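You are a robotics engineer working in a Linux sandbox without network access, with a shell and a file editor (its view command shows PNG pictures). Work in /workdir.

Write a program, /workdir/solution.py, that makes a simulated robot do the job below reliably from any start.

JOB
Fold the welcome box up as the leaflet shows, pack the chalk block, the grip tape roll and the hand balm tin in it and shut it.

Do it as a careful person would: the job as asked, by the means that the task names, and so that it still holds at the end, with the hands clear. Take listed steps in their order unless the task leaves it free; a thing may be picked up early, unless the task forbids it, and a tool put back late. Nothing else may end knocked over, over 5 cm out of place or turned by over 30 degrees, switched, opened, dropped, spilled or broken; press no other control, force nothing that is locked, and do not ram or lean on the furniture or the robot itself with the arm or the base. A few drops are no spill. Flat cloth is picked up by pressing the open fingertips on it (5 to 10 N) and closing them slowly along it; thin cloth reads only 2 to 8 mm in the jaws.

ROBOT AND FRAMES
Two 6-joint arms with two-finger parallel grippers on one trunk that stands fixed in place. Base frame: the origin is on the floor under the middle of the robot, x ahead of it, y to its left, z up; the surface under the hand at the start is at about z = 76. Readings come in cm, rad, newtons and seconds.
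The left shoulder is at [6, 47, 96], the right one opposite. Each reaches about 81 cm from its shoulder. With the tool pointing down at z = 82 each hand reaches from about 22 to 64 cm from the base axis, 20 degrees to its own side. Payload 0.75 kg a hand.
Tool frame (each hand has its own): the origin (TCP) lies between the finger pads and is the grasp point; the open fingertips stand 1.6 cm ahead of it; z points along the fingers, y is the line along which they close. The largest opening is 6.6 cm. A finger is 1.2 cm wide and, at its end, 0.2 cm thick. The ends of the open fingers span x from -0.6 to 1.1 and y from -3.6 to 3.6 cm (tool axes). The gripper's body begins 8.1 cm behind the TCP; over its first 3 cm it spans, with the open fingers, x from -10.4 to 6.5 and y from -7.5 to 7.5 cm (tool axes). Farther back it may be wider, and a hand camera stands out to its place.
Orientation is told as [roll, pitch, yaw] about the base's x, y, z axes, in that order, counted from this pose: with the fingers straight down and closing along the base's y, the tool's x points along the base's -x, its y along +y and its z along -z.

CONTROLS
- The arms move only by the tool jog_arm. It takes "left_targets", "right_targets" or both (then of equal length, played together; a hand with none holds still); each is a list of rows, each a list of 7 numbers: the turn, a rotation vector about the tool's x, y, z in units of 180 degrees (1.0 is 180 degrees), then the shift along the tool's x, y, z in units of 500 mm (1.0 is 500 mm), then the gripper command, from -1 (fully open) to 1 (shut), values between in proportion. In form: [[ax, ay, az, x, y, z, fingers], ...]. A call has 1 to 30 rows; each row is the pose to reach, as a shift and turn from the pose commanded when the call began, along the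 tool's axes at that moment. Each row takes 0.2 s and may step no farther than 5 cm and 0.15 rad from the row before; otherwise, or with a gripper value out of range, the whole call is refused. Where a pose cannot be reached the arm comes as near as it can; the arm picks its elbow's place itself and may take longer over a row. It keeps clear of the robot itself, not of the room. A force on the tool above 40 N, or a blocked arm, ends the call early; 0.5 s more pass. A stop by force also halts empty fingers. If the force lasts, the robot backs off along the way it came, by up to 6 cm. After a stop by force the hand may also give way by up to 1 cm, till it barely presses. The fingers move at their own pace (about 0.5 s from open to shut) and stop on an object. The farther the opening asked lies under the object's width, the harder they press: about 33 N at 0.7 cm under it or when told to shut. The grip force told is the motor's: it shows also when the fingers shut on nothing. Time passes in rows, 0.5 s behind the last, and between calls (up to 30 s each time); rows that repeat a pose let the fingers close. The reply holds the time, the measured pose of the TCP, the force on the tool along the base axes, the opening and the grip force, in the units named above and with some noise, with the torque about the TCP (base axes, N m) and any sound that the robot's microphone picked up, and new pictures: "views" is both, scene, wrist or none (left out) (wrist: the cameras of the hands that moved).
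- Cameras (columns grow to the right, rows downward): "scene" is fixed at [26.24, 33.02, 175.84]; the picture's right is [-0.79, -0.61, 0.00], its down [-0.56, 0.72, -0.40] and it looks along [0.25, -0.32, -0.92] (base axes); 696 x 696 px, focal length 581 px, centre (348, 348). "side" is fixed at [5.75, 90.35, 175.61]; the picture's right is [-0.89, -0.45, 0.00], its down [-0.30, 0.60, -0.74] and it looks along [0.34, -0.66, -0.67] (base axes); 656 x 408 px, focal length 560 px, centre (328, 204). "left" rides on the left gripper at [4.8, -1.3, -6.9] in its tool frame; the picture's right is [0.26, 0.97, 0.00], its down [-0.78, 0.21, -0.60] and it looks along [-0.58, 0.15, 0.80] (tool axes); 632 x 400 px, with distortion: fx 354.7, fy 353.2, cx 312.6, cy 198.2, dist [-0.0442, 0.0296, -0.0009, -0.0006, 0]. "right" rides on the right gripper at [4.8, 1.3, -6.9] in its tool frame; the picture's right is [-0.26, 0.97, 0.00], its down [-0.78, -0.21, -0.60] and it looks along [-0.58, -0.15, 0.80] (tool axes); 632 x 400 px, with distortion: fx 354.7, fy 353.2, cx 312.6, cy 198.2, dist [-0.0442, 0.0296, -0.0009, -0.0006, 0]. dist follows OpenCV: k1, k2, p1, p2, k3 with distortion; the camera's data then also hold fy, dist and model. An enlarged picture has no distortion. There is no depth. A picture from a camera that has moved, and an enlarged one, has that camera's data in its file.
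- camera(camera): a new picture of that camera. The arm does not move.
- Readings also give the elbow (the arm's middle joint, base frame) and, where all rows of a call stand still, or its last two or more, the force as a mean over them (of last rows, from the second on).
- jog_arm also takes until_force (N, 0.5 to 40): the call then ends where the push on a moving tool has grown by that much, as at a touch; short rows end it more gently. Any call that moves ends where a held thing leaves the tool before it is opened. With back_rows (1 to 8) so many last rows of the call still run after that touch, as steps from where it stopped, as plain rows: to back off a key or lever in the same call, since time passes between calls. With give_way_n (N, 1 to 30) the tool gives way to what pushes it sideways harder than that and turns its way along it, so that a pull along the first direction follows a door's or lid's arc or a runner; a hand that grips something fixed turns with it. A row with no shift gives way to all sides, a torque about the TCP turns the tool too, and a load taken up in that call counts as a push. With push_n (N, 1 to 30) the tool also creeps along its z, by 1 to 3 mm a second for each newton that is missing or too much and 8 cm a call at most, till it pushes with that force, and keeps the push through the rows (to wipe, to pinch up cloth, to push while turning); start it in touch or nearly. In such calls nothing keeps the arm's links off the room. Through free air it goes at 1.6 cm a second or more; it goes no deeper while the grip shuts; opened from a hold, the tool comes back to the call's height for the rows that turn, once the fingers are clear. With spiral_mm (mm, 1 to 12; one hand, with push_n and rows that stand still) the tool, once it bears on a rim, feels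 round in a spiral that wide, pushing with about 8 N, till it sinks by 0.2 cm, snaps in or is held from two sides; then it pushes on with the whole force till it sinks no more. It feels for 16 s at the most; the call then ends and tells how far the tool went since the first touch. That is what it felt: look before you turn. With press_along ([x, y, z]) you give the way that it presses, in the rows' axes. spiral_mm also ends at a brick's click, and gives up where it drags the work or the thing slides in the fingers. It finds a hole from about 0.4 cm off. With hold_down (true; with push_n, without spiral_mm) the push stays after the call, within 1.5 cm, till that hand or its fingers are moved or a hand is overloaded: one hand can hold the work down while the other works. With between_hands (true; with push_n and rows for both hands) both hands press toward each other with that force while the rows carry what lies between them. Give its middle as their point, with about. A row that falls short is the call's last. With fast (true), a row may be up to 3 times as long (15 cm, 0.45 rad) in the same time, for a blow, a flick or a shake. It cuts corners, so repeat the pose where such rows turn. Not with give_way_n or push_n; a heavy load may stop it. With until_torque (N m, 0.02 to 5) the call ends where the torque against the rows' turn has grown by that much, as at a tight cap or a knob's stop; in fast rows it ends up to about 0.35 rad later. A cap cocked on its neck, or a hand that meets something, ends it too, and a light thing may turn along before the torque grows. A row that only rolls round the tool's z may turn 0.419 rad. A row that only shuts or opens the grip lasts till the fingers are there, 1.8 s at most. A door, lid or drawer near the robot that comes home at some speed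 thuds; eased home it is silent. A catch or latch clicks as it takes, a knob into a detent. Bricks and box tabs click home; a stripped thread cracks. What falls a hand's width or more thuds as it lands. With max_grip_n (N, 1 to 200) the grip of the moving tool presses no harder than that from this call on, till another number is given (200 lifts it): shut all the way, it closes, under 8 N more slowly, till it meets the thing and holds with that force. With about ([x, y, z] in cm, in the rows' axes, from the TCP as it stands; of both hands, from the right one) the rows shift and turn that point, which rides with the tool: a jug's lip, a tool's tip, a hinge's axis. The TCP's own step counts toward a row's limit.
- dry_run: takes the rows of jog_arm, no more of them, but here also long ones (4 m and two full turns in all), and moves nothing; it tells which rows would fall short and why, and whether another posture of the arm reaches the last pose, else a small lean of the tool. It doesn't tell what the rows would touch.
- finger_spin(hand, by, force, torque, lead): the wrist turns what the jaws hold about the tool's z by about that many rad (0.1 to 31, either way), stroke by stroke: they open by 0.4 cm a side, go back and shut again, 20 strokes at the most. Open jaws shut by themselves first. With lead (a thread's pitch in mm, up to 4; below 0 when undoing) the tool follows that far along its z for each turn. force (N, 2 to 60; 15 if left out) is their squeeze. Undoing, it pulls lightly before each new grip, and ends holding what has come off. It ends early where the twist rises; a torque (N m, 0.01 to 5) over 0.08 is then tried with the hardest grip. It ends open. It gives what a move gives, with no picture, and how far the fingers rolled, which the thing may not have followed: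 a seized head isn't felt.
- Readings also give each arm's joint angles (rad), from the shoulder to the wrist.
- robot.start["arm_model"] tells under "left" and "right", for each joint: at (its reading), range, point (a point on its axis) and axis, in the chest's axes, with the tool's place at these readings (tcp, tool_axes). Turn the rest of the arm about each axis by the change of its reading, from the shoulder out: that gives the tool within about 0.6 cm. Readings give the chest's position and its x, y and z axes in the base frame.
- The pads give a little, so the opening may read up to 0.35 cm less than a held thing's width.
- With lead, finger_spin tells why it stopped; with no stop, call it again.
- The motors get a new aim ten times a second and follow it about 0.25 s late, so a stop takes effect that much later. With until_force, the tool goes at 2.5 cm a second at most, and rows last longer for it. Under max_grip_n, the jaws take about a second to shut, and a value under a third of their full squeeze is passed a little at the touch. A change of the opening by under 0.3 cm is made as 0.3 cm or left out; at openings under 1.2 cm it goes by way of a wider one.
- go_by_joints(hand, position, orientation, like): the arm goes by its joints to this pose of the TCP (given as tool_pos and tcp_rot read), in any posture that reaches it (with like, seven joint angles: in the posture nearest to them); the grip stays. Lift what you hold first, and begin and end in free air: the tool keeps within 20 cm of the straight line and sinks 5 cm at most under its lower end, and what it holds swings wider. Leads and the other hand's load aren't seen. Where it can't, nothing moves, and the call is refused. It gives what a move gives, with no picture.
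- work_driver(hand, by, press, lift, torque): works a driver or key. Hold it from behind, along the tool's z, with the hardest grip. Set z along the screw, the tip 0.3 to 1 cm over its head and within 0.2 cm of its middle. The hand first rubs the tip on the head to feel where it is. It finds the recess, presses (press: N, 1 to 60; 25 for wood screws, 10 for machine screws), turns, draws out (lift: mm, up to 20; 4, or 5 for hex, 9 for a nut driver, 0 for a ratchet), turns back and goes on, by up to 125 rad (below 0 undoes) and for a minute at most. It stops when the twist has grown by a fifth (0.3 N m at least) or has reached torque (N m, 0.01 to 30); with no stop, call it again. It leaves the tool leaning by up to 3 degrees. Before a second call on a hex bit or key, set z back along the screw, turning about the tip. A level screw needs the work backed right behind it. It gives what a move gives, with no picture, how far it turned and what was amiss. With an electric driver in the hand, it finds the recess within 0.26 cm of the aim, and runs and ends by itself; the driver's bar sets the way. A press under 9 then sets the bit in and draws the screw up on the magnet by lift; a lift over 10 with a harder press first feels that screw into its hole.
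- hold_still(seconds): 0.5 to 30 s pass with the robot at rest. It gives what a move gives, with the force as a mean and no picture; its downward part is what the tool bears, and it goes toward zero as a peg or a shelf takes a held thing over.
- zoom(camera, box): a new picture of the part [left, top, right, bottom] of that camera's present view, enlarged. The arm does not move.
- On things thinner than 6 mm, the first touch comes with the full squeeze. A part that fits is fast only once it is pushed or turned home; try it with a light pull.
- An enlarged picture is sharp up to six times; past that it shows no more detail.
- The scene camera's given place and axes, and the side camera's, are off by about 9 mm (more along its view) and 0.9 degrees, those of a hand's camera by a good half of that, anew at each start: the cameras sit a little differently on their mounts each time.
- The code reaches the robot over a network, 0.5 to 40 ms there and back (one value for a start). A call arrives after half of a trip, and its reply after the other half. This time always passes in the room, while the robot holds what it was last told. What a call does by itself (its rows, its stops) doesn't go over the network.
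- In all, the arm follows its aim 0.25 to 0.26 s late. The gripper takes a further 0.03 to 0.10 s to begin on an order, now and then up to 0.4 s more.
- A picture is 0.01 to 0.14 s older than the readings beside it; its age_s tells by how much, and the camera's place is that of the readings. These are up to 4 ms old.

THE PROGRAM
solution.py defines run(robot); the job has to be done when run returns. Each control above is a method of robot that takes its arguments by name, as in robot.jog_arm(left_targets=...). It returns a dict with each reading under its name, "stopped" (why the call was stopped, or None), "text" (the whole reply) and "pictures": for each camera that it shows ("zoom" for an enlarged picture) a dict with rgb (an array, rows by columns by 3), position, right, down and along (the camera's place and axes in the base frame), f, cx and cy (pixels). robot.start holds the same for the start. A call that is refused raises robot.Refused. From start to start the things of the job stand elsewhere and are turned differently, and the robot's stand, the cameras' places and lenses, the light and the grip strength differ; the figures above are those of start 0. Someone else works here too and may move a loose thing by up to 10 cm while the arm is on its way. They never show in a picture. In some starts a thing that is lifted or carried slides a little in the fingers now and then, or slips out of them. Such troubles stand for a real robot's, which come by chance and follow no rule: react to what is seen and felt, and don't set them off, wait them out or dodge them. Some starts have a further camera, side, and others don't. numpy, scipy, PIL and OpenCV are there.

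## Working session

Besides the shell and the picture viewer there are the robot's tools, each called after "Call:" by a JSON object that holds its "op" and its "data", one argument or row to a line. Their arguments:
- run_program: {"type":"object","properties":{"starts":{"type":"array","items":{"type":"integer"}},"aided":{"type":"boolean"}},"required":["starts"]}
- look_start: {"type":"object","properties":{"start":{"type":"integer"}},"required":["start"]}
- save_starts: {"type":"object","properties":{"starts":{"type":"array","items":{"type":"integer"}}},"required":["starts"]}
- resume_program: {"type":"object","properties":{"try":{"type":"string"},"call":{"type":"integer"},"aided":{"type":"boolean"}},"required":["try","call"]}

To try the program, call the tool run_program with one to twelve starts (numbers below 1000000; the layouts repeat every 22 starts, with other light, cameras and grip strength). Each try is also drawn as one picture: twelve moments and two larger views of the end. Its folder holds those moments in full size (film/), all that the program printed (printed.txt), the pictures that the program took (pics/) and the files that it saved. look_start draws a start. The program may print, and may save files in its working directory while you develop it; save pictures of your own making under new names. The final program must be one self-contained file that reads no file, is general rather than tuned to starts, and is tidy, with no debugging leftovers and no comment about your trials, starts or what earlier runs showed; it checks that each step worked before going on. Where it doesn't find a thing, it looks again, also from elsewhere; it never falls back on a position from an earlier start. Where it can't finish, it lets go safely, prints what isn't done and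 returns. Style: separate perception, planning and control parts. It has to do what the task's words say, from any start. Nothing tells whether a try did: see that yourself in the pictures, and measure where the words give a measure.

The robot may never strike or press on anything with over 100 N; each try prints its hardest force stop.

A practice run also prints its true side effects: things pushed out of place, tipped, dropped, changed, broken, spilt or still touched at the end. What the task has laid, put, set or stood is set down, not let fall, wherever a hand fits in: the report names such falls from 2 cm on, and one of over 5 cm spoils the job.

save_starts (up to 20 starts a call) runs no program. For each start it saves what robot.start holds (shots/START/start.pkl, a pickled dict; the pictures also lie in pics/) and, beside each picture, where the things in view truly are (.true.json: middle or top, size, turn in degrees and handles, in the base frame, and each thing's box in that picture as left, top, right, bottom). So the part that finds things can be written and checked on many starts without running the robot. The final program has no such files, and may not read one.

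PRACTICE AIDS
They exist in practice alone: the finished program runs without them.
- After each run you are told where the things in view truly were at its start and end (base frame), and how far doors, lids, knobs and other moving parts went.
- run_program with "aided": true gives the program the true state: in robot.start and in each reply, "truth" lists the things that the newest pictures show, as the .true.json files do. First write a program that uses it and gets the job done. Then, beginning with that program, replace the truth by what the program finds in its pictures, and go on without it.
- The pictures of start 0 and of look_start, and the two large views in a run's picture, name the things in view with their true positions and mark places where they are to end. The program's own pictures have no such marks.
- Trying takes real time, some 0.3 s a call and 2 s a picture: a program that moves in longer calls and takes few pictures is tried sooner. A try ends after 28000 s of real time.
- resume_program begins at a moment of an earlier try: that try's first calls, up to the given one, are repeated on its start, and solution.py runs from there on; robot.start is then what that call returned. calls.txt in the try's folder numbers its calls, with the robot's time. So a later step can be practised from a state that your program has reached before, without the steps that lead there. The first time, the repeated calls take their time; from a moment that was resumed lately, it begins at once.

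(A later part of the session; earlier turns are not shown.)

```bash
cd /workdir && cat a_geo.py c_plan.py
```

```text
"""Fold the welcome box, pack the chalk block, the grip tape roll and the hand balm tin, and shut it."""
import itertools
import math

import cv2
import numpy as np
from scipy.spatial.transform import Rotation

# ----------------------------------------------------------------------------------------------
# Geometry (cm, degrees unless a name says otherwise)
# ----------------------------------------------------------------------------------------------

UP = np.array([0.0, 0.0, 1.0])
TABLE = 76.0
CARD = 0.3


class Trouble(Exception):
    """A step can't be done."""


def sind(a):
    return math.sin(math.radians(a))


def cosd(a):
    return math.cos(math.radians(a))


def atan2d(y, x):
    return math.degrees(math.atan2(y, x))


def wrap(a):
    return (a + 180) % 360 - 180


def norm(v):
    return float(np.linalg.norm(v))


def unit(v):
    return np.asarray(v, float) / norm(v)


def heading(a):
    return np.array([cosd(a), sind(a), 0.0])


def turn(vector):
    return cv2.Rodrigues(np.array(vector, float))[0]


def turn_vector(matrix):
    return Rotation.from_matrix(matrix).as_rotvec()


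def about(axis, degrees):
    return turn(np.asarray(axis, float) * math.radians(degrees))


def axes_from(z, x):
    z = unit(z)
    x = unit(np.asarray(x, float) - z * (z @ x))
    return np.column_stack([x, np.cross(z, x), z])


def within(polygon, points):
    """Which of the points lie inside the polygon."""
    a = np.asarray(polygon, float)
    b = np.roll(a, -1, 0)
    x, y = points[:, :1], points[:, 1:2]
    rise = np.where(b[:, 1] == a[:, 1], 1.0, b[:, 1] - a[:, 1])
    crossed = ((a[:, 1] > y) != (b[:, 1] > y)) & (x < a[:, 0] + (y - a[:, 1]) * (b[:, 0] - a[:, 0]) / rise)
    return crossed.sum(1) % 2 == 1


# ----------------------------------------------------------------------------------------------
# Model of the box: x to its right, y towards the lid, the origin under the middle of the base
# ----------------------------------------------------------------------------------------------

def mirrored(half):
    return half + [(-x, y) for x, y in reversed(half)]


def blank_pattern():
    """name: (parent, middle of its crease, the way outward, outline), as the blank lies flat."""
    panels = {
        'base': (None, None, None, mirrored([(8.65, -7.16), (8.65, 7.16)])),
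        'front': ('base', (0, -7.16), (0, -1), mirrored([(8.8, -7.16), (8.8, -11.47)])),
        'top': ('front', (0, -11.47), (0, -1), mirrored([(8.4, -11.47), (8.4, -12.14)])),
        'inner': ('top', (0, -12.14), (0, -1), mirrored(
            [(8.4, -12.14), (8.1, -16.22), (6.5, -16.22), (6.33, -16.52), (3.2, -16.52), (3.05, -16.22)])),
        'back': ('base', (0, 7.16), (0, 1), mirrored([(8.65, 7.16), (8.65, 11.47)])),
        'lid': ('back', (0, 11.47), (0, 1), mirrored([(8.3, 11.47), (8.3, 24.8)])),
        'flap': ('lid', (0, 24.8), (0, 1), mirrored([(7.73, 24.8), (6.58, 28.26)])),
    }
    right = {
        'side': ('base', (8.65, 0), (1, 0), [(8.65, -6.9), (12.96, -6.9), (12.96, 6.9), (8.65, 6.9)]),
        'front ear': ('side', (10.9, -6.83), (0, -1),
                      [(9.0, -6.83), (9.0, -12.39), (11.77, -12.39), (12.78, -10.4), (12.78, -6.83)]),
        'back ear': ('side', (10.9, 6.83), (0, 1),
                     [(9.0, 6.83), (9.0, 11.85), (11.8, 11.85), (12.78, 9.85), (12.78, 6.83)]),
        'wing': ('lid', (8.22, 19), (1, 0), [(8.22, 24.05), (11.73, 22.75), (11.73, 15.9), (11.02, 14.55),
                                            (10.33, 13.46), (9.66, 12.73), (8.95, 12.23), (8.22, 12.1)]),
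    }
    for side, s in (('left ', -1), ('right ', 1)):
        for name, (parent, (hx, hy), (ox, oy), outline) in right.items():
            parent = side + parent if parent == 'side' else parent
            panels[side + name] = (parent, (s * hx, hy), (s * ox, oy), [(s * x, y) for x, y in outline])
    return panels


PANELS = blank_pattern()
FLAPS = [name for name in PANELS if name != 'base']


def lineage(name):
    """The flaps whose creases carry this panel, itself included."""
    return [] if name == 'base' else lineage(PANELS[name][0]) + [name]


def carried_by(flaps):
    return [name for name in PANELS if set(flaps) & set(lineage(name))]


class Box:
    """Where the blank lies and how far each crease is bent (0 is flat, 90 is done)."""

    def __init__(self, x, y, yaw, angles=None):
        self.origin, self.yaw = np.array([x, y, TABLE]), float(yaw)
        self.axes = about(UP, yaw)
        self.angles = {**dict.fromkeys(FLAPS, 0.0), **(angles or {})}
        self._placings = {'base': (self.axes, self.origin)}

    @property
    def height(self):
        return max(self.on(name, x, y)[2] for name, panel in PANELS.items() for x, y in panel[3]) + CARD / 2

    def bent(self, angles):
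        return Box(*self.origin[:2], self.yaw, {**self.angles, **angles})

    def moved(self, x, y, yaw):
        return Box(x, y, yaw, self.angles)

    def at(self, x, y, z=0.0):
        return self.origin + self.axes @ np.array([x, y, z], float)

    def placing(self, name):
        """The rotation and the shift that take a point of the flat pattern into the base frame."""
        if name not in self._placings:
            parent, crease, outward, _ = PANELS[name]
            axes, shift = self.placing(parent)
            fold = about([outward[1], -outward[0], 0], self.angles[name])
            pivot = np.array([*crease, CARD / 2])
            self._placings[name] = axes @ fold, shift + axes @ (pivot - fold @ pivot)
        return self._placings[name]

    def on(self, name, x, y, z=CARD / 2):
        axes, shift = self.placing(name)
        return shift + axes @ np.array([x, y, z], float)

    def crease(self, name):
        """A flap's crease: its middle, its axis, and the way that the flap points when it is unbent."""
        parent, crease, outward, _ = PANELS[name]
        axes, _ = self.placing(parent)
        return self.on(parent, *crease), axes @ [outward[1], -outward[0], 0], axes @ [*outward, 0]


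# ----------------------------------------------------------------------------------------------
# Model of the goods
# ----------------------------------------------------------------------------------------------

CHALK, ROLL, TIN = 'chalk block', 'grip tape roll', 'hand balm tin'
BOARD = 0.9


def circle(radius):
    return [(radius * cosd(a), radius * sind(a)) for a in range(0, 360, 15)]


class Good:
    """A thing to be packed: where the middle of its underside is, and how it is turned."""

    SHAPES = {CHALK: (mirrored([(2.5, -2.0), (2.5, 2.0)]), 2.8), ROLL: (circle(2.25), 2.5), TIN: (circle(2.35), 2.4)}

    def __init__(self, name, x, y, z, yaw=0.0):
        self.name, self.place, self.yaw = name, np.array([x, y, z], float), yaw

    @property
    def corners(self):
        outline, height = self.SHAPES[self.name]
        return np.array([(x, y, z) for z in (0, height) for x, y in outline]) @ about(UP, self.yaw).T + self.place


# ----------------------------------------------------------------------------------------------
# Model of an arm. A pose is that of the point between the fingertips, where they truly are.
# ----------------------------------------------------------------------------------------------

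DOWN = np.diag([-1.0, 1.0, -1.0])
TIP = np.array([0.27, 0.0, 1.6])
OPEN = 6.6


def spin_y(a):
    c, s = math.cos(a), math.sin(a)
    return np.array([[c, 0, s], [0, 1, 0], [-s, 0, c]])


def spin_z(a):
    c, s = math.cos(a), math.sin(a)
    return np.array([[c, -s, 0], [s, c, 0], [0, 0, 1]])


def picture_pose(picture):
    left, _, right = np.linalg.svd(np.column_stack([picture['right'], picture['down'], picture['along']]))
    return np.array(picture['position'], float), left @ right


class ArmModel:
    """Kinematics of one arm, with the errors of its joint zeros, of its foot and of its camera mount."""

    UPPER, KINK, FORE, HAND = math.hypot(30, 6), math.atan2(6, 30), 30.0, 20.0
    STIFFNESS = np.array([77.0, 130.0, 300.0, 50.0, 60.0, 40.0])  # N m / rad
    WORK = np.array([42.0, 10.0, TABLE])

    def __init__(self, hand, start):
        given = start['arm_model'][hand]
        self.hand, self.side = hand, -1 if hand == 'left' else 1
        self.shoulder = np.array([6.0, -47.0 * self.side, 96.0])
        self.range = np.delete(np.array(given['range'], float), 2, 0)
        self.error = np.zeros(18)
        tcp, axes = self.read_pose(start)
        place, view = picture_pose(start['pictures'][hand])
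        self.mount = axes.T @ (place - tcp), axes.T @ view

    def read_pose(self, reply):
        axes = Rotation.from_euler('xyz', reply[self.hand + '_tcp_rot']).as_matrix() @ DOWN
        return np.array(reply[self.hand + '_tool_pos'], float), axes

    def read_joints(self, reply):
        told = np.delete(np.array(reply[self.hand + '_joint angles'], float), 2)
        finer = self.nominal_joints(*self.read_pose(reply), near=told)
        return finer if finer is not None and np.abs(finer - told).max() < 0.01 else told

    def picture_joints(self, picture, reply):
        """The joints at the moment of a picture, which was taken at about these readings."""
        place, view = picture_pose(picture)
        axes, near = view @ self.mount[1].T, self.read_joints(reply)
        finer = self.nominal_joints(place - axes @ self.mount[0], axes, near)
        return near if finer is None else finer

    def nominal(self, q):
        swing = spin_z(self.side * q[0])
        fore = swing @ spin_y(q[1] + q[2])
        axes = fore @ spin_z(self.side * q[3]) @ spin_y(q[4]) @ spin_z(self.side * q[5])
        elbow = self.shoulder + self.UPPER * (swing @ spin_y(q[1] + self.KINK))[:, 2]
        return elbow + self.FORE * fore[:, 2] + self.HAND * axes[:, 2], axes

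    def nominal_joints(self, tcp, axes, near=None):
        wrist = tcp - self.HAND * axes[:, 2] - self.shoulder
        bend = (wrist @ wrist - self.UPPER ** 2 - self.FORE ** 2) / (2 * self.UPPER * self.FORE)
        if abs(bend) > 1:
            return None
        swing, elbow = math.atan2(wrist[1], wrist[0]), math.acos(bend)
        lift = (math.atan2(math.hypot(*wrist[:2]), wrist[2])
                - math.atan2(self.FORE * math.sin(elbow), self.UPPER + self.FORE * math.cos(elbow)))
        m = (spin_z(swing) @ spin_y(lift + elbow)).T @ axes
        q = np.array([self.side * swing, lift - self.KINK, elbow + self.KINK, self.side * math.atan2(m[1, 2], m[0, 2]),
                      math.acos(np.clip(m[2, 2], -1, 1)), self.side * math.atan2(m[2, 1], -m[2, 0])])
        return q if near is None else near + (q - near + np.pi) % (2 * np.pi) - np.pi

    def tool(self, q, error=None):
        error = self.error if error is None else error
        tcp, axes = self.nominal(q + error[:6])
        foot = turn(error[9:12])
        return foot @ (tcp - self.WORK) + self.WORK + error[6:9], foot @ axes

    def tip(self, q):
        tcp, axes = self.tool(q)
        return tcp + axes @ TIP, axes

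    def camera(self, q, error):
        tcp, axes = self.tool(q, error)
        return tcp + axes @ (self.mount[0] + error[12:15]), axes @ self.mount[1] @ turn(error[15:18])

    def joints(self, tip, axes, near=None):
        """The readings at which the fingertips truly have this pose, or None."""
        foot = turn(self.error[9:12]).T
        tcp = foot @ (tip - axes @ TIP - self.WORK - self.error[6:9]) + self.WORK
        q = self.nominal_joints(tcp, foot @ axes, None if near is None else near + self.error[:6])
        return None if q is None else q - self.error[:6]

    def margin(self, q):
        """How far the nearest joint is from its end, or the elbow from straight (rad)."""
        if q is None:
            return -1.0
        return min((q - self.range[:, 0]).min(), (self.range[:, 1] - q).min(), q[2] - self.KINK - 0.2, q[4] - 0.1)

    def slack(self, q):
        """How far each joint sags under the arm's weight, and the half width of its dead band (rad)."""
        along = self.nominal(q)[1][:, 2] @ heading(math.degrees(self.side * q[0]))
        fore = math.sin(q[1] + q[2]) + 0.35 * along
        upper = 0.55 * math.sin(q[1] + self.KINK) + 0.45 * fore
        return (np.array([0, 0.0018 - 0.0348 * upper, -0.0038 - 0.0022 * fore, 0, 0, 0]),
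                np.array([0.0026, 0.0064 + 0.0175 * upper, 0.0089 - 0.0013 * fore, 0.0031, 0.0041, 0.0028]))

    def jacobian(self, q):
        """The fingertips' shift (cm) for each joint's turn (rad)."""
        def tip(joints):
            tcp, axes = self.nominal(joints)
            return tcp + axes @ TIP
        return np.column_stack([(tip(q + step) - tip(q)) / 1e-4 for step in 1e-4 * np.eye(6)])

    def wind_up(self, q, force):
        """How far the joints' aims have to lead for the fingertips to push with this force (N)."""
        return self.jacobian(q).T @ force / 100 / self.STIFFNESS if np.any(force) else np.zeros(6)


# ----------------------------------------------------------------------------------------------
# Planning
# ----------------------------------------------------------------------------------------------

class Step:
    """A pose of the fingertips, with the opening asked for and the force that they are to push with."""

    def __init__(self, tip, axes, opening=None, force=(0.0, 0.0, 0.0)):
        self.tip, self.axes, self.opening, self.force = np.array(tip, float), axes, opening, np.array(force, float)

    def shifted(self, shift, opening=None):
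        return Step(self.tip + shift, self.axes, self.opening if opening is None else opening)

    def withdrawn(self, distance, opening=None):
        return self.shifted(-distance * self.axes[:, 2], opening)

    def using(self, opening=None, force=None):
        return Step(self.tip, self.axes, self.opening if opening is None else opening,
                    self.force if force is None else force)


def ease(model, steps):
    """How far the arm stays from its limits (rad) along the steps; below 0 where it can't follow them."""
    least, q = np.inf, None
    for step in steps:
        q = model.joints(step.tip, step.axes, q)
        least = min(least, model.margin(q))
        if least < 0:
            break
    return least


def steps_in(plan):
    if isinstance(plan, Step):
        return [plan]
    return [step for part in (plan.values() if isinstance(plan, dict) else plan) for step in steps_in(part)]


def easiest(model, choices, steps_of=steps_in, enough=0.3):
    """The first of the choices whose steps leave the arm enough room, or else the one that leaves the most."""
    merits = [min(ease(model, steps_of(choice)), enough) for choice in choices]
    if max(merits, default=-1) < 0:
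        raise Trouble('the %s arm cannot reach' % model.hand)
    return choices[int(np.argmax(merits))]


def view_from(model, target, twist, distance, lean=0.0, roll=0.0, lowest=TABLE + 9):
    """A pose from which the hand's camera sees the target past its fingers; twist 0 looks away from the shoulder."""
    outward = unit((target - model.shoulder) * [1, 1, 0])
< truncated lines 369-445 >
... ('flap', 3.46), ('top', 4.75),
    ('front', 4.46), ('lid', 13.33))}


def pinch(jaws, flap, start, overhang=0.0, top=57.0):
    """The jaws squeeze a flat flap between its edge and the card behind the crease, and roll over the inner tip.
    Returns the steps down to the card, and the steps of the stroke by the flap's angle."""
    out, deep = flap.point(start)
    behind, low = OPEN - 0.15 - out - overhang, CARD / 2
    push, inner, stroke = -FIRM * (UP + 0.25 * jaws.out), -behind - 0.45, {}
    for angle in np.arange(start, top + 1, 3.0):
        out, up = flap.point(angle) + (behind, 0)
        gap = math.sqrt(out ** 2 + up ** 2 - deep ** 2)
        roll = atan2d(up, out) - atan2d(deep, gap)
        stroke[angle] = jaws.inner(inner - 0.01 * (angle - start), low + 0.2 * sind(roll), LEVEL + 0.3 + roll, gap, force=push)
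    return [jaws.inner(inner + 0.8, low + 1.5, LEVEL - 1.5, OPEN), jaws.inner(inner + 0.7, low + 0.2, LEVEL - 1.5, OPEN),
            jaws.inner(inner, low + 0.17, LEVEL - 1.5, OPEN), jaws.inner(inner, low, LEVEL - 0.5, OPEN, force=push / 2),
            jaws.inner(inner, low, LEVEL, OPEN, force=push)], stroke


def sweep(jaws, flap, start, top):
    """The inner tip stays on the card behind the crease while the outer finger bends a raised flap on.
    Returns the steps down to the card, and the steps of the stroke by the flap's angle."""
    def face(angle, radius=None):
        return flap.point(angle, radius, CARD / 2) - (0, CARD / 2)

    def rolled(angle, deep):
        """The roll at which the outer tip reaches so far past the flap's edge."""
        out, up = face(angle) + (anchor, 0)
        on_edge = atan2d(up, out) - math.degrees(math.asin(min(deep / math.hypot(out, up), 1)))
        if on_edge + 90 < angle or math.hypot(out, up) < deep:
            return atan2d(up - deep * sind(angle), out - deep * cosd(angle))
        return on_edge

    out, up = face(start)
    deep, stroke = min(0.62 * flap.width, up), {}
    anchor = min(math.sqrt((OPEN - 0.45) ** 2 + deep ** 2 - up ** 2) - out, flap.width + 0.3)
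    for angle in np.linspace(start, min(top, 146), math.ceil((min(top, 146) - start) / 4) + 1):
        out, up = face(angle) + (anchor, 0)
        rolling = rolled(angle, deep)
        roll = min(max(rolling, min(angle - 68, rolled(angle, 0.42 * flap.width))), STEEPEST)
        gap = room = out * cosd(roll) + up * sind(roll)
        if roll + 90 < angle:
            gap = (out * sind(angle) - up * cosd(angle)) / sind(angle - roll)
        if gap < 1.3 or room < 0.25 or (rolling > STEEPEST and angle - roll < 62):
            break
        wedged = np.clip((70 - angle + roll) / 30, 0, 1)
        press = FIRM - 3 * (1 - wedged)
        stroke[angle] = jaws.inner(-anchor, CARD / 2 + 0.2 * sind(roll), 90 + roll, gap, gap - 0.5 * wedged, -press * UP)
        if len(stroke) == 1:
            down = jaws.inner(-anchor, CARD / 2, 90 + roll, OPEN, force=-press * UP)
        reached, outer = angle, gap * heading(roll)[:2] - (anchor, 0)
    if 137 < reached < top - 2:
        radius = min((outer - face(reached, 0)) @ heading(reached)[:2], flap.width - 0.8)
        for angle in np.linspace(reached, top, math.ceil((top - reached) / 3) + 1)[1:]:
            share = min((angle - reached) / 15, 1)
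            inner = np.array([-anchor - share * (flap.width + 1.2 - anchor), 0.1 + 0.6 * share])
            across = face(angle, radius) - inner
            stroke[angle] = jaws.inner(inner[0], inner[1] + CARD / 2, 90 + atan2d(across[1], across[0]), norm(across),
                                       force=-min(20 / radius, FIRM) * UP)
    return [down.withdrawn(5.5), down.shifted(0.3 * UP), down], stroke


def holding_up(jaws, start):
    """The inner tip stays on the base, leaning back out of the inner wall's way, while the outer finger stands the
    front wall up. Returns the steps down to the card, and those of the stroke."""
    def corner(angle):
        return SHAPES['front'].point(angle, None, CARD / 2) - (0, CARD / 2)

    anchor, steps = OPEN - 0.3 - corner(start)[0], []
    for angle, roll in np.linspace((start, 0), (86, 40), 12):
        gap = (corner(angle) + (anchor, 0)) @ heading(roll)[:2]
        steps.append(jaws.inner(-anchor, CARD / 2 + 0.2 * sind(roll), 90 + roll, gap, gap - 0.3 * (roll < 20), -13 * UP))
    down = jaws.inner(-anchor, CARD / 2 + 0.1, 92, OPEN)
    return [down.shifted(5.5 * UP), down.shifted(0.3 * UP), down.using(force=-13 * UP)], steps


def from_the_front(box, tilt, lean):
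    """The right hand's axes when it points into the box over the front wall, closing along that wall."""
    return box.axes @ about([1, 0, 0], tilt) @ about([0, 1, 0], -lean) @ about(UP, 90) @ DOWN


def prodding(point, push, axes, force=0.0):
    """The shut fingertips touch a point of a surface, with whichever corner leads in the way of the push."""
    return Step(point - push * (np.abs(push @ axes)[:2] @ (0.58, 0.2)), axes, 0, force * push)


def rolled_wall(box, angle, front=90):
    """The box with its front wall upright and the inner wall turned so far over."""
    return box.bent({'front': front, 'top': min(angle, 90), 'inner': max(angle - 90, 0)})


def pressing_over(box, tilt, lean):
    """Shut fingertips press the inner wall down near its edge: level, which lets the ears slip back under it, and
    on over them."""
    axes, steps = from_the_front(box, tilt, lean), []
    for angle, force in ((62, 0), (80, 1), (94, 1.5), (84, 0), (94, 1.5), (84, 0), (94, 1.5), (107, 4)):
        wall = rolled_wall(box, angle, 85)
        steps.append(prodding(wall.on('inner', -5.0, -15.75, 0), wall.placing('inner')[0][:, 2], axes, force))
    return steps


def squeezing(box, jaws):
    """The inner fingertip takes the inner wall on down while the outer finger closes in on the front wall.
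    Returns the steps down to the wall, and those of the stroke."""
    steps = []
    for angle, place, clear, force in ((110, 15.35, 0.5, 0), (118, 15.35, 0.3, 2), (127, 15.35, 0.2, 3), (136, 15.35, 0.15, 3),
                                       (145, 15.5, 0.1, 3), (147, 16.2, 0.1, 3)):
        tip = rolled_wall(box, angle, 88).on('inner', 0, -place, 0) - jaws.pivot
        steps.append(jaws.inner(tip @ jaws.out, tip[2], 90, 0.25 + clear - tip @ jaws.out, force=-force * UP))
    steps.append(jaws.inner(tip @ jaws.out, 0.25, 90, steps[-1].opening))
    return [steps[0].shifted(4 * UP, steps[0].opening + 1), steps[0].shifted(0.5 * UP)], steps


def towing(route, name, facing):
    """The jaws shut on an upright wall and take the box along the route."""
    held = [Jaws(box, name, facing).middle(0, 1.2, 90, 0) for box in route]
    around = Jaws(route[0], name, facing).middle(2.15 * cosd(route[0].angles[name]), 1.4, 90, 5.0)
    return [around.shifted(5 * UP), around], held


def ear_sweep(box, name, facing, start, top):
    """One tip stays on the base beside the side wall while the other finger carries an ear round towards it.
    Returns the steps down to the card, and the steps of the stroke by the ear's angle."""
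    pivot, axis, out = box.crease(name)
    hinge = pivot + 1.9 * axis * np.sign(axis[2])
    inward = unit(np.cross(axis, out) * [1, 1, 0])
    anchor, lean, half_width = np.array([-4.2, 2.1]), 6.0, 1.2

    def pose(finger, force):
        way = unit(finger - anchor)
        across, gap = way[0] * out + way[1] * inward, norm(finger - anchor) + 4.1 * sind(lean)
        closing = across * cosd(lean) + UP * sind(lean)
        tip = (hinge + anchor[0] * out + anchor[1] * inward) * [1, 1, 0] + (TABLE + CARD) * UP + gap / 2 * closing
        return Step(tip, axes_from(across * sind(lean) - UP * cosd(lean), facing * np.cross(UP, across)), gap, force)

    def finger_at(angle, clear):
        along, normal = np.array([cosd(angle), sind(angle)]), np.array([sind(angle), -cosd(angle)])
        for radius in np.arange(3.4, 0.5, -0.05):
            finger = radius * along
            for _ in range(3):
                finger = radius * along + (CARD / 2 + clear + half_width * abs(unit(finger - anchor) @ along)) * normal
            if norm(finger - anchor) < OPEN - 0.45:
                break
        return finger

    down = pose(finger_at(start, 0.6), (0, 0, 0))
    stroke = {angle: pose(finger_at(angle, 0), -LIGHT * UP) for angle in np.linspace(start, top, math.ceil((top - start) / 5) + 1)}
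    stroke = {angle: step for angle, step in stroke.items() if step.opening > 1.3}
    return [down.withdrawn(5.5), down.shifted(0.3 * UP), down.using(force=-LIGHT * UP)], stroke


def pinning(box, tilt, lean):
    """Shut fingertips press on the top of the front wall."""
    point, axes = box.at(5, -6.8, 4.62), from_the_front(box, tilt, lean)
    return [prodding(point + 0.4 * UP, -UP, axes), prodding(point, -UP, axes, 12)]


def lifting(box, facing, lean):
    """The jaws shut on the tuck flap and carry it up and forward: the back wall stands up, then the lid's crease is
    bent. Returns the steps to the flap, those up to the upright wall, and those on to where it is let go."""
    def holding(back, lid, opening=0):
        angle = box.angles['flap'] - 0.14 * max(back + lid - box.angles['back'] - box.angles['lid'], 0)
        jaws = Jaws(box.bent({'back': back, 'lid': lid}), 'flap', facing, facing * lean, -4.0)
        return jaws.middle(*SHAPES['flap'].point(angle, 1.0), angle, opening)

    def path(*corners):
        return [holding(*angles) for a, b in zip(corners, corners[1:]) for angles in np.linspace(a, b, 9)]

    start = box.angles['back'], box.angles['lid']
    around = holding(*start, 2.2)
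    return [around.withdrawn(5), around], path(start, (90, 18)), path((90, 18), (42, 65), (48, 32))


def cupping(box, facing, lean):
    """One tip wipes the lid over and down while the other comes to stand behind the back wall.
    Returns the steps to the lid, and those of the stroke by the lid's angle."""
    jaws, gap, behind = Jaws(box, 'back', facing, facing * lean), 6.2, np.array([0.25, 2.95])

    def face(back, lid, radius):
        return 4.31 * heading(back)[:2] + SHAPES['lid'].point(back + lid, radius, CARD / 2)

    back, lid = box.angles['back'], box.angles['lid']
    near = jaws.inner(*face(back, lid, 4.3) + 0.8 * heading(back + lid - 90)[:2], min(back + lid - 30, 48), gap)
    stroke = {30: jaws.inner(*face(90, 30, 3.9), 50, gap), 46: jaws.inner(*face(90, 46, 4.4), 52, gap, force=-1.5 * UP)}
    for lid, force in ((62, 2.5), (72, 3), (81, 3.5)):
        tip = min((face(90, lid, radius) for radius in np.arange(4, 7, 0.05)), key=lambda at: abs(norm(at - behind) - gap))
        stroke[lid] = jaws.inner(*tip, atan2d(*((behind - tip) * (1, -1))), gap, force=-force * UP)
    return [near.withdrawn(5), near], stroke


def tucking(box, tilt):
    """Both fingertips stand before the front wall, then push the tuck flap behind it, then press the lid home.
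    Returns the steps of these three."""
    axes = from_the_front(box, tilt, 0)

    def touching(point, edge, force=(0, 0, 0)):
        return Step(point + 0.58 * edge * axes[:, 0], axes, 4.0, force)

    def on_flap(lid, flap, force, down):
        shut = box.bent({'back': 90, 'lid': lid, 'flap': flap})
        point = shut.on('flap', 0, 26.2, 0) + 0.1 * force * box.axes[:, 1]
        return touching(point, 1, -force * shut.placing('lid')[0][:, 1] - down * UP)

    tuck = [on_flap(65, flap, force, 0.3) for flap, force in np.linspace((box.angles['flap'] + 5, 0), (108, 5), 6)]
    return ([touching(box.at(0, y, 3.2), 1) for y in (-8.5, -7.35)], [tuck[0].shifted(4.5 * UP), *tuck, on_flap(79, 108, 5, 3.5)],
            [touching(box.at(0, -4.6, z), -1, -force * UP) for z, force in ((8.5, 0), (6.2, 0), (4.6, 1.5))])


def gripping(place, facing, tilt):
    """The jaws, closing level and tilted to point that way, round a good whose underside is at this place."""
    axes = about(UP, facing) @ about([0, 1, 0], -tilt) @ DOWN
    return Step(place + 0.75 * UP + 0.6 * sind(tilt) * heading(facing), axes, 0)


def room_at(points, goods, box):
    """How far each point on the table is from the nearest of the goods and from the box's walls."""
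    local = np.abs((points - box.origin[:2]) @ box.axes[:2, :2]) - (8.65, 6.9)
    room = np.where(local.max(-1) < 0, -local.max(-1), np.linalg.norm(np.maximum(local, 0), axis=-1)) - 0.4
    for good in goods:
        room = np.minimum(room, np.linalg.norm(points - good.place[:2], axis=-1) - (2.9 if good.name == CHALK else 2.35))
    return room


def grasps(model, good, others, box, tilts):
    """The ways to take a good, each a facing, a tilt and an opening; those that leave the fingers room come first."""
    outward = atan2d(*(good.place - model.shoulder)[1::-1])
    if good.name == CHALK:
        sides = sorted(((outward + wrap(good.yaw + 90 * k - outward), 4.0 + k % 2) for k in range(4)),
                       key=lambda side: abs(side[0] - outward) + 30 * side[1])[:3]
    else:
        sides = [(outward + twist, 4.7) for twist in (0, 30, -30, 60, -60, 90, -90)]
    ways = []
    for facing, width in sides:
        opening = min(width + (1.4 if inside(box, good, 9.0, 7.5) else 2.5), OPEN)
        fingers = good.place[:2] + np.outer((-1, 1), heading(facing + 90)[:2]) * (opening / 2 + 0.5)
        ways += [(min(room_at(fingers, others, box).min(), 1.0), (facing, tilt, opening)) for tilt in tilts]
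    most = max(room for room, _ in ways)
    return [way for room, way in ways if room > most - 0.3]


def inside(box, good, width=7.5, depth=5.6):
    """Whether a good lies so far inside the box that the lid's wings and flap pass it."""
    return bool((np.abs((good.corners - box.at(0, 0.2)) @ box.axes)[:, :2].max(0) < (width, depth)).all())


def slot_for(box, name, packed):
    """The place on the box's floor nearest to the good's own at which it keeps clear of those already packed."""
    own = {CHALK: (0.0, 3.1), ROLL: (4.6, -1.1), TIN: (-4.6, -1.1)}[name]
    spots = np.array([(x, y) for x in np.linspace(-4.6, 4.6, 47) for y in np.arange(-1.3, 3.2, 0.2) if y < 1.2 or abs(x) < 1.3])
    places = np.array([box.at(x, y, CARD) for x, y in spots])
    cost = np.linalg.norm(spots - own, axis=1)
    for good in packed:
        outline = cv2.convexHull(good.corners[:, :2].astype('f4'))
        cost += [20 * max(3.15 + cv2.pointPolygonTest(outline, place[:2].tolist(), True), 0) ** 2 for place in places]
    return places[cost.argmin()]


def handover_place(clutter, box, taken, shoulders):
    """A bare spot of the table, away from the box and from these goods, that both arms reach."""
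    places = TableMap.PLACES
    far = np.max([np.linalg.norm(places - shoulder[:2], axis=2) for shoulder in shoulders], 0)
    behind = (places - box.origin[:2]) @ box.axes[:2, 1] > -7
    cost = (far + 40 * cv2.filter2D(clutter, -1, ring(0, 5)) + 5 * np.maximum(6.5 - room_at(places, taken, box), 0)
            + 5 * np.maximum(33 - places[..., 0], 0) + 50 * behind)
    return np.append(places[np.unravel_index(cost.argmin(), cost.shape)], TABLE)
```

```bash
cd /workdir && sed -n 1,125p c_plan.py
```

```text
# ----------------------------------------------------------------------------------------------
# Planning
# ----------------------------------------------------------------------------------------------

class Step:
    """A pose of the fingertips, with the opening asked for and the force that they are to push with."""

    def __init__(self, tip, axes, opening=None, force=(0.0, 0.0, 0.0)):
        self.tip, self.axes, self.opening, self.force = np.array(tip, float), axes, opening, np.array(force, float)

    def shifted(self, shift, opening=None):
        return Step(self.tip + shift, self.axes, self.opening if opening is None else opening)

    def withdrawn(self, distance, opening=None):
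        return self.shifted(-distance * self.axes[:, 2], opening)

    def using(self, opening=None, force=None):
        return Step(self.tip, self.axes, self.opening if opening is None else opening,
                    self.force if force is None else force)


def ease(model, steps):
    """How far the arm stays from its limits (rad) along the steps; below 0 where it can't follow them."""
    least, q = np.inf, None
    for step in steps:
        q = model.joints(step.tip, step.axes, q)
        least = min(least, model.margin(q))
        if least < 0:
            break
    return least


def steps_in(plan):
    if isinstance(plan, Step):
        return [plan]
    return [step for part in (plan.values() if isinstance(plan, dict) else plan) for step in steps_in(part)]


def easiest(model, choices, steps_of=steps_in, enough=0.3):
    """The first of the choices whose steps leave the arm enough room, or else the one that leaves the most."""
    merits = [min(ease(model, steps_of(choice)), enough) for choice in choices]
    if max(merits, default=-1) < 0:
        raise Trouble('the %s arm cannot reach' % model.hand)
    return choices[int(np.argmax(merits))]


def view_from(model, target, twist, distance, lean=0.0, roll=0.0, lowest=TABLE + 9):
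    """A pose from which the hand's camera sees the target past its fingers; twist 0 looks away from the shoulder."""
    outward = unit((target - model.shoulder) * [1, 1, 0])
    axes = about(UP, atan2d(outward[1], outward[0]) + twist) @ about([1, 0, 0], roll) @ about([0, 1, 0], lean) @ DOWN
    sight = axes @ model.mount[1] @ unit([0.0, -0.15, 1.0])
    tip = target - distance * sight + axes @ (TIP - model.mount[0])
    if tip[0] < 26:
        return None
    tip = np.maximum(tip, [30, -np.inf, max(lowest, TABLE + 9)])
    for _ in range(40):
        if ease(model, [Step(tip, axes)]) > 0.1:
            return Step(tip, axes, OPEN)
        tip = tip - unit((tip - model.shoulder) * [1, 1, 0])
    return None


def slide_route(clutter, box, goal, shoulder):
    """Places of the box on a way to about the goal, on which it keeps off the clutter as well as it can."""
    def apart(point):
        return np.square(TableMap.PLACES - point[:2]).sum(2)

    yaws = box.yaw + wrap(goal.yaw - box.yaw) * np.clip(np.linspace(-0.2, 1.1, 16), 0, 1)
    costs, too_far = [1e4 * apart(box.origin)], 20 * np.maximum(np.sqrt(apart(shoulder)) - 53, 0) ** 2
    for yaw in yaws:
        shape = cv2.blur(TableMap.stamp(box.moved(0, 0, yaw)).astype('f4'), (7, 7))
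        reached = costs[-1]
        for axis in (0, 1):
            reached = np.min([np.roll(reached, step, axis) + 0.5 * step ** 2 for step in range(-8, 9)], 0)
        costs.append(reached + too_far + 0.5 * cv2.filter2D(clutter, -1, shape, borderType=cv2.BORDER_REPLICATE))
    route, pull = [goal], 40.0
    for cost, yaw in zip(costs[::-1], yaws[::-1]):
        cell = np.unravel_index((cost + pull * apart(route[-1].origin)).argmin(), cost.shape)
        route.append(box.moved(*TableMap.PLACES[cell], yaw))
        pull = 0.5 / TableMap.CELL ** 2
    return route[:0:-1]


class Jaws:
    """Poses of jaws that close across a crease; the hand faces either way along it and may lean that way."""

    def __init__(self, box, name, facing, lean=0.0, along=0.0):
        pivot, self.axis, self.out = box.crease(name)
        self.pivot, self.rise = pivot + along * self.axis, np.cross(self.axis, self.out)
        self.name, self.facing, self.lean = name, facing, lean

    def towards(self, angle):
        """The way that the flap points when it is bent by this angle."""
        return self.out * cosd(angle) + self.rise * sind(angle)

    def middle(self, out, up, angle, opening, force=(0, 0, 0)):
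        """The jaws, parallel to a flap at this angle, with the middle between the tips here."""
        tip = self.pivot + out * self.out + up * self.rise + 0.57 * abs(sind(self.lean)) * self.towards(angle)
        axes = axes_from(-self.towards(angle), self.facing * self.axis) @ about([0, 1, 0], self.lean)
        return Step(tip, axes, opening, force)

    def inner(self, out, up, angle, gap, opening=None, force=(0, 0, 0)):
        """The same with the inner fingertip here and the outer one a gap away."""
        step = self.middle(out, up, angle, gap if opening is None else opening, force)
        step.tip += gap / 2 * self.towards(angle - 90)
        return step


LEVEL = 90 - atan2d(CARD, OPEN)
STEEPEST, FIRM, LIGHT = 43.0, 15.0, 8.0


class Flap:
    """A flap seen along its crease."""

    def __init__(self, name, width):
        self.name, self.width = name, width

    def point(self, angle, radius=None, outside=0.0):
        """How far out from the crease and up a point of the flap is: its edge, unless a radius is given."""
        along = heading(angle)[:2]
        return (self.width if radius is None else radius) * along + outside * np.array([along[1], -along[0]])
```

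```bash
cd /workdir && cat d_hand.py dev.py mk.py lg.sh
```

```text
# ----------------------------------------------------------------------------------------------
# Control: moving one arm
# ----------------------------------------------------------------------------------------------

class Hand:
    """Moves the fingertips along steps, leading each joint by its sag, its dead band and its load."""

    def __init__(self, robot, name):
        self.robot, self.name, self.reply = robot, name, robot.start
        self.model = ArmModel(name, robot.start)
        self.q = self.model.read_joints(self.reply)
        self.aim, self.band, self.force, self.opening = None, np.zeros(6), np.zeros(3), OPEN
        self.jarred, self.parked, self.clicks = False, False, 0

    @property
    def gap(self):
        return self.reply[self.name + '_grip_width']

    @property
    def squeeze(self):
        return self.reply[self.name + '_gripper_force']

    @property
    def meant(self):
        return Step(*self.model.tip(self.q), self.opening, self.force)

    @property
    def actual(self):
        return Step(*self.model.tip(self.model.read_joints(self.reply)), self.opening)

    @property
    def lag(self):
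        return self.actual.tip - self.meant.tip

    def adopt(self, aim):
        """The robot now aims at this pose, and is where its readings say."""
        self.aim, self.q, self.force = aim, self.model.read_joints(self.reply), np.zeros(3)
        sag, band = self.model.slack(self.q)
        aimed = self.model.nominal_joints(*aim, near=self.q)
        self.band = np.zeros(6) if aimed is None else np.clip((aimed - self.q - sag) / band, -1, 1)

    def place_by_joints(self, tcp, axes):
        """Goes to a pose as the readings tell it, which also settles where the robot aims."""
        orientation = Rotation.from_matrix(axes @ DOWN).as_euler('xyz')
        self.reply = self.robot.go_by_joints(hand=self.name, position=tcp.tolist(), orientation=orientation.tolist())
        self.adopt((tcp, axes))
        self.jarred = False

    def rows(self, steps, pace):
        """For each row: the pose to aim at, the opening, and the joints, dead bands and force that go with it."""
        model, rows = self.model, []
        last, q, band, force = self.meant, self.q, self.band, self.force
        for step in steps:
            twist = turn_vector(last.axes.T @ step.axes)
            count = math.ceil(max(norm(step.tip - last.tip) / pace, norm(twist) / min(0.11, 0.02 + pace / 10),
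                                  norm(step.force - last.force) / 6, 1e-3))
            opening = last.opening if step.opening is None else step.opening
            for share in np.arange(1, count + 1) / count:
                new = model.joints(last.tip + share * (step.tip - last.tip), last.axes @ turn(share * twist), q)
                if new is None:
                    raise Trouble('the %s arm cannot reach' % self.name)
                push = last.force + share * (step.force - last.force)
                sag, width = model.slack(new)
                lead = model.wind_up(new, push)
                swung = np.clip(band + (new - q + 0.1 * (lead - model.wind_up(new, force))) / 4e-4, -1, 1)
                if np.abs((swung - band) * width).max() > 0.012:
                    aim = q + model.slack(q)[0] + width * swung + model.wind_up(q, force)
                    rows.append((model.nominal(aim), rows[-1][1] if rows else self.opening, q, swung, force))
                q, band, force = new, swung, push
                rows.append((model.nominal(q + sag + width * band + lead), opening, q, band, force))
            last = step.using(opening)
        return rows

    def follow(self, steps, pace=1.0, wait=0, **options):
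        """Plays the steps, about so many cm a row, then waits so many rows; tells whether nothing stopped them."""
        rows = self.rows(steps, pace)
        rows += rows[-1:] * wait
        for first in range(0, len(rows), 30):
            batch, (tcp, axes) = rows[first:first + 30], self.aim
            targets = [[*(turn_vector(axes.T @ to_axes) / np.pi).tolist(), *((to - tcp) @ axes / 50).tolist(),
                        float(np.clip(1 - 2 * opening / OPEN, -1, 1))] for (to, to_axes), opening, *_ in batch]
            self.reply = self.robot.jog_arm(**{self.name + '_targets': targets}, views='none', **options)
            self.aim, self.opening, self.q, self.band, self.force = batch[-1]
            self.parked, self.clicks = False, self.clicks + self.reply['text'].count('click')
            if 'out of reach' in self.reply['text']:
                self.place_by_joints(*self.model.read_pose(self.reply))
                raise Trouble('the %s arm cannot reach' % self.name)
            if self.reply['stopped']:
                self.opening = self.opening if self.squeeze > 10 else self.gap
                q = self.model.read_joints(self.reply)
                self.adopt(self.model.nominal(q + self.model.slack(q)[0] * ('held thing' in self.reply['stopped'])))
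                self.jarred = True
                return False
        return True

    def settle(self, step, most=1.2):
        """Leads the last step further, by so many cm at most, until the fingertips are as low as it asks."""
        lead = 0.0
        for _ in range(4):
            short = self.actual.tip[2] - step.tip[2]
            if short < 0.1 or lead >= most:
                return
            lead = min(lead + short, most)
            self.follow([Step(step.tip - lead * UP, step.axes, step.opening, step.force)], pace=0.4, wait=1)

    def grip(self, opening, wait=3, **options):
        return self.follow([self.meant.using(opening)], wait=wait, **options)

    def let_go(self, opening, distance=6.0):
        """Eases off, opens, and draws the fingers out along their length, even if a stop comes between."""
        here = self.actual
        eased = here.shifted((0.2 + abs(here.axes[2, 1]) * (opening - self.gap) / 2) * UP)
        for _ in range(4):
            if self.follow([eased, eased.using(opening)], wait=1) and self.follow(
                    [eased.withdrawn(distance, opening)], pace=1.5):
                return
        raise Trouble('the %s hand is stuck' % self.name)

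    def way_to(self, goal, height):
        """Steps up to a height, across with the wrist turning the way that its joints allow, and down to the goal."""
        start = self.meant.using(force=np.zeros(3))
        end = self.model.joints(goal.tip, goal.axes)
        if end is None:
            raise Trouble('the %s arm cannot reach' % self.name)
        first, last = start.tip + UP * max(height - start.tip[2], 0), goal.tip + UP * max(height - goal.tip[2], 0)
        steps = [Step(first, start.axes)]
        count = math.ceil(max(np.abs(end - self.q).max() / 0.3, norm(last - first) / 10, 1))
        for share in np.arange(1, count + 1) / count:
            tip, axes = self.model.tip(self.q + share * (end - self.q))
            tip[2] = first[2] + share * (last[2] - first[2])
            steps.append(Step(tip, axes, goal.opening))
        for step in steps:
            for _ in range(20):
                if ease(self.model, [step]) < 0:
                    step.tip -= 0.5 * unit((step.tip - self.model.shoulder) * [1, 1, 0])
        return steps + [goal]

    def travel(self, goal, height=TABLE + 9, **options):
        if self.jarred:
            self.follow(self.way_to(goal, height)[:1], pace=2.0, wait=1)
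            self.place_by_joints(*self.aim)
        return self.follow(self.way_to(goal, height), pace=3.5, **options)


    def park(self):
        """Rises, and goes to the side, out of the other arm's way and out of the scene camera's."""
        if not self.parked:
            if self.aim is not None and self.actual.tip[2] < TABLE + 24:
                self.follow(self.way_to(self.meant, TABLE + 25)[:1], pace=3.0)
            self.place_by_joints(np.array([25.0, -72 * self.model.side, 106]), about(UP, -45 * self.model.side) @ DOWN)
            self.parked = True

# ---------------- development harness ----------------
import pickle, base64, zlib
np.set_printoptions(precision=2, suppress=True, linewidth=200)
TRUE = {'left side': 'left side', 'right side': 'right side', 'front wall': 'front', 'wall top': 'top', 'inner wall': 'inner',
        'back wall': 'back', 'lid': 'lid', 'lid flap': 'flap', 'left lid wing': 'left wing', 'right lid wing': 'right wing'}
SHORT = {n: (''.join(w[0] for w in n.split()) if ' ' in n else n) for n in FLAPS}
import builtins
LOG = open('log.txt', 'w')
def print(*a, **k): builtins.print(*a, file=LOG, flush=True, **k)
class Spy:
    def __init__(s, robot, n=0):
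        s.t = 0; s.gaps = {}; s.r, s.start, s.Refused, s.n, s.last, s.log = robot, robot.start, robot.Refused, n, robot.start, []
    def __getattr__(s, k):
        f = getattr(s.r, k)
        def call(**kw):
            r = s.last = f(**kw); s.n += 1; s.t = r.get('t', s.t)
            if 'left_grip_width' in r: s.gaps = {a: b for a, b in r.items() if a not in ('pictures', 'truth', 'text')}
            for l in r['text'].split('\n'):
                if not l.startswith(('t:', 'left_', 'right_', 'chest', 'left joints allow', 'right joints allow', 'stops so far')) and l.strip() and k not in ('camera', 'zoom'): print('  >>', s.n, l[:220])
            return r
        return call
def true_angles(r):
    return {TRUE.get(t['name'][12:], t['name'][12:]): t['now'] for t in r.get('truth', []) if 'now' in t and t['name'].startswith('welcome')}
def fmt(a): return ' '.join('%s=%.0f' % (SHORT[k], v) for k, v in a.items() if abs(v) > 1.5)
KEEP = [True]
_observe = Tracker.observe
def observe(self, view):
    self.drawing = None; camera = view.camera
    if KEEP[0]: pickle.dump((self.state, self.cover, self.strayed, self.loose, SPY.last, {h: m.__dict__ for h, m in self.models.items()}, SPY.gaps), open('o%03d.pkl' % SPY.n, 'wb'))
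    ok = _observe(self, view); im = view.rgb[:, :, ::-1].copy(); r = SPY.last
    if self.drawing:
        for u, s, m in zip(*self.drawing[:3]):
            if s: cv2.circle(im, (int(u[0] + .5), int(u[1] + .5)), 1, (0, 255, 0) if m else (0, 0, 255), -1)
    cv2.imwrite('k%03d.jpg' % SPY.n, im)
    tb = [t for t in r.get('truth', []) if t['name'] == 'welcome box']
    print('%d t%.0f see %s %s %s' % (SPY.n, SPY.t, camera, 'ok' if ok else 'FAIL', np.sum(list(self.support.values()), 0)), self.state[self.POSE].round(1),
          ' '.join('%s=%.0f%s' % (SHORT[k], v, '?' if self.doubt(k) > 3 else '') for k, v in self.box.angles.items() if abs(v) > 1.5),
          *(['| true', tb[0]['centre'][:2], tb[0]['yaw'], 'tilt%s' % tb[0]['tilt'] if tb[0]['tilt'] else ''] if tb else []), fmt(true_angles(r)))
    return ok
Tracker.observe = observe
_follow = Hand.follow
VERBOSE = [True]
def follow(self, steps, pace=1.0, wait=0, **o):
    ok = _follow(self, steps, pace, wait, **o); r = self.reply
    SPY.log.append((self.name, self.q, self.band, self.force, self.aim, self.model.read_joints(r), r[self.name + '_wrist_force'], r[self.name + '_moment']))
    if VERBOSE[0] and pace < 3: print('   %d %s lag' % (SPY.n, self.name[0]), self.lag, 'F', r[self.name + '_wrist_force'], 'w', self.gap, 'gf', self.squeeze)
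    return ok
Hand.follow = follow
def note(self, what, cam='left'):
    r = SPY.camera(camera=cam); cv2.imwrite('k%03d.jpg' % SPY.n, r['pictures'][cam]['rgb'][:, :, ::-1].copy())
    tb = [t for t in r.get('truth', []) if t['name'] == 'welcome box']
    print('%d note %s' % (SPY.n, what), *([tb[0]['centre'], tb[0]['yaw'], tb[0]['tilt']] if tb else []), fmt(true_angles(r)))
Job.note = note
def overview(job, what='', rad=20):
    c = SPY.start['pictures']['scene'] if 'scene' in SPY.start.get('pictures', {}) else job.scene0
    X = job.box.at(0, 2, 3); P = picture_pose(c); l = (X - P[0]) @ P[1]; u = l[:2] / l[2] * c['f'] + c['cx']; k = c['f'] * rad / norm(X - c['position'])
    r = SPY.zoom(camera='scene', box=[int(max(0, u[0] - k)), int(max(0, u[1] - k)), int(min(696, u[0] + k)), int(min(696, u[1] + k))])
    cv2.imwrite('k%03d.jpg' % SPY.n, r['pictures']['zoom']['rgb'][:, :, ::-1].copy())
    print('%d over %s' % (SPY.n, what), fmt(true_angles(r)))
def save(job, tag):
    keep = [(o, o.robot) for o in (job, job.left, job.right)]
    for o, _ in keep: o.robot = None
    reps = job.left.reply, job.right.reply
    for h in (job.left, job.right): h.reply = {k: v for k, v in h.reply.items() if k not in ('pictures', 'truth')}
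    job.tracker.drawing = None
    def plain(o): return {k: v for k, v in o.__dict__.items() if k not in ('model', 'models', 'left', 'right', 'tracker', 'robot')}
    pickle.dump([plain(o) for o in (job, job.left, job.right, job.left.model, job.right.model, job.tracker)], open('s%03d.pkl' % SPY.n, 'wb'))
    for o, r in keep: o.robot = r
    job.left.reply, job.right.reply = reps
    if tag: print('== SAVED', SPY.n, tag)
def begin(robot):
    global SPY
    SPY = Spy(robot, globals().get('RESUME_AT', 0))
    if 'RESUME' not in globals():
        job = Job(SPY); job.scene0 = {k: v for k, v in robot.start['pictures']['scene'].items() if k != 'rgb'}; return job
    objs = [c.__new__(c) for c in (Job, Hand, Hand, ArmModel, ArmModel, Tracker)]
    for o, d in zip(objs, pickle.loads(zlib.decompress(base64.b64decode(RESUME)))): o.__dict__.update(d)
    job, l, r, lm, rm, tr = objs
    job.left, job.right, job.tracker, l.model, r.model, tr.models = l, r, tr, lm, rm, {'left': lm, 'right': rm}
    job.robot = l.robot = r.robot = SPY
    for h in (l, r): h.__dict__.setdefault('jarred', False); h.__dict__.setdefault('parked', False); h.__dict__.setdefault('clicks', 0)
    job.__dict__.setdefault('goods', {})
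    tr.__dict__.setdefault('locked', ())
    t = truth_box(job); off = {k: round(v - job.box.angles[k]) for k, v in t.angles.items() if abs(v - job.box.angles[k]) > 6 and k not in ('top', 'inner')}
    print('resume off', t.origin - job.box.origin, round(t.yaw - job.box.yaw), off)
    if not globals().get('LAX') and (off or norm(t.origin - job.box.origin) > 1): raise SystemExit('diverged')
    return job
def run(robot):
    job = begin(robot)
    try: trial(job)
    except Exception:
        import traceback; print(traceback.format_exc()[-900:])
    finally: pickle.dump(SPY.log, open('log.pkl', 'wb'))
def probe(job, jaws, n, tag=''):
    hand = job.left; a, m = hand.actual, hand.meant
    r = SPY.camera(camera='left'); cv2.imwrite('k%03d.jpg' % SPY.n, r['pictures']['left']['rgb'][:, :, ::-1].copy())
    t = [t for t in r['truth'] if t['name'] == 'welcome box']; c = np.array(t[0]['centre']) if t else np.zeros(3)
    if not hasattr(jaws, 'c0'): jaws.c0 = c
    y = a.axes[:, 1] * np.sign(a.axes[:, 1] @ jaws.out); A = a.tip - y * hand.gap / 2 - jaws.pivot; B = a.tip + y * hand.gap / 2 - jaws.pivot
    print('  %d %s A %.2f %.2f B %.2f %.2f tl %.1f w %.2f/%.2f gf %.1f Fz %.0f box %.1f' % (SPY.n, tag, A @ jaws.out, A[2] + .15, B @ jaws.out, B[2] + .15,
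          np.degrees(turn_vector(a.axes @ m.axes.T) @ jaws.axis), hand.gap, hand.opening, hand.squeeze, hand.reply['left_wrist_force'][2], (c - jaws.c0) @ jaws.out), fmt({k: v for k, v in true_angles(r).items() if k in n}))

def truth_box(job):
    """the true box in the estimate's frame (dev only)"""
    ang, tb = {}, None
    for cam in ('scene', 'left'):
        r = SPY.camera(camera=cam); ang.update(true_angles(r))
        tb = next((t for t in r.get('truth', []) if t['name'] == 'welcome box'), tb)
    return Box(tb['centre'][0] + 0.8, tb['centre'][1], tb['yaw'], {**job.box.angles, **ang})
def resync(job):
    for h in (job.left, job.right):
        h.reply = SPY.start; h.opening = OPEN; h.place_by_joints(*h.model.read_pose(SPY.start))
    job.tracker.expect(truth_box(job), 0.5, stirred=1.0); job.inspect(job.box.at(0, -3))
_inspect = Job.inspect
def inspect(self, *a, **k):
    _inspect(self, *a, **k); save(self, None)
Job.inspect = inspect
def multi(job, what, cams=('side', 'scene', 'left'), names=('back', 'lid', 'flap', 'left wing', 'right wing', 'top')):
    ang, tb = {}, None
    for cam in cams:
        r = SPY.camera(camera=cam); ang.update(true_angles(r))
        tb = next((t for t in r.get('truth', []) if t['name'] == 'welcome box'), tb)
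        if cam == cams[0]: n = SPY.n; cv2.imwrite('k%03d.jpg' % n, r['pictures'][cam]['rgb'][:, :, ::-1].copy())
    print('%d note %s' % (n, what), *([tb['centre'], tb['yaw'], tb['tilt']] if tb else []), ' '.join('%s=%.0f' % (SHORT[k], ang[k]) for k in names if k in ang))
Job.multi = multi

_sight = Job.sight
def sight(self, view, name, near, spread):
    g = _sight(self, view, name, near, spread); im = view.rgb[:, :, ::-1].copy()
    t = [t for t in SPY.last.get('truth', []) if t['name'] == name]
    if g: cv2.polylines(im, [np.round(cv2.convexHull(view.project(self.tracker.pose_of(view), g.corners).astype('f4')) * 16).astype('i4')], True, (0, 255, 0), 1, cv2.LINE_AA, 4)
    cv2.imwrite('g%03d%s.jpg' % (SPY.n, name[0]), im)
    print(SPY.n, 'sight', view.camera, name[:5], *((g.place, '%.0f' % g.yaw, 'box', ((g.place - self.box.origin) @ self.box.axes)[:2]) if g else ('NONE',)), *(('| true', t[0]['centre'], t[0]['yaw'], t[0]['tilt'] or '') if t else ()))
    return g
Job.sight = sight
import sys, base64, zlib
parts = ['a_geo.py', 'b_see.py', 'c_plan.py', 'd_hand.py', 'e_job.py']
s = '\n'.join(open(p).read() for p in parts)
if sys.argv[1:] != ['final']:
    s += open('dev.py').read() + '\n\n' + open('e.py').read()
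    if len(sys.argv) > 2:
        s += '\nRESUME_AT = %s\nRESUME = %r\n' % (sys.argv[-1], base64.b64encode(zlib.compress(open('%s/s%03d.pkl' % (sys.argv[1], int(sys.argv[2])), 'rb').read())).decode())
open('solution.py', 'w').write(s); compile(s, 'solution.py', 'exec')
#!/bin/bash
# lg.sh RUN [START] : compact log
cut -c1-${W:-190} runs/$1_start${2:-0}/log.txt | sed "${S:-s/zzz//}"
```

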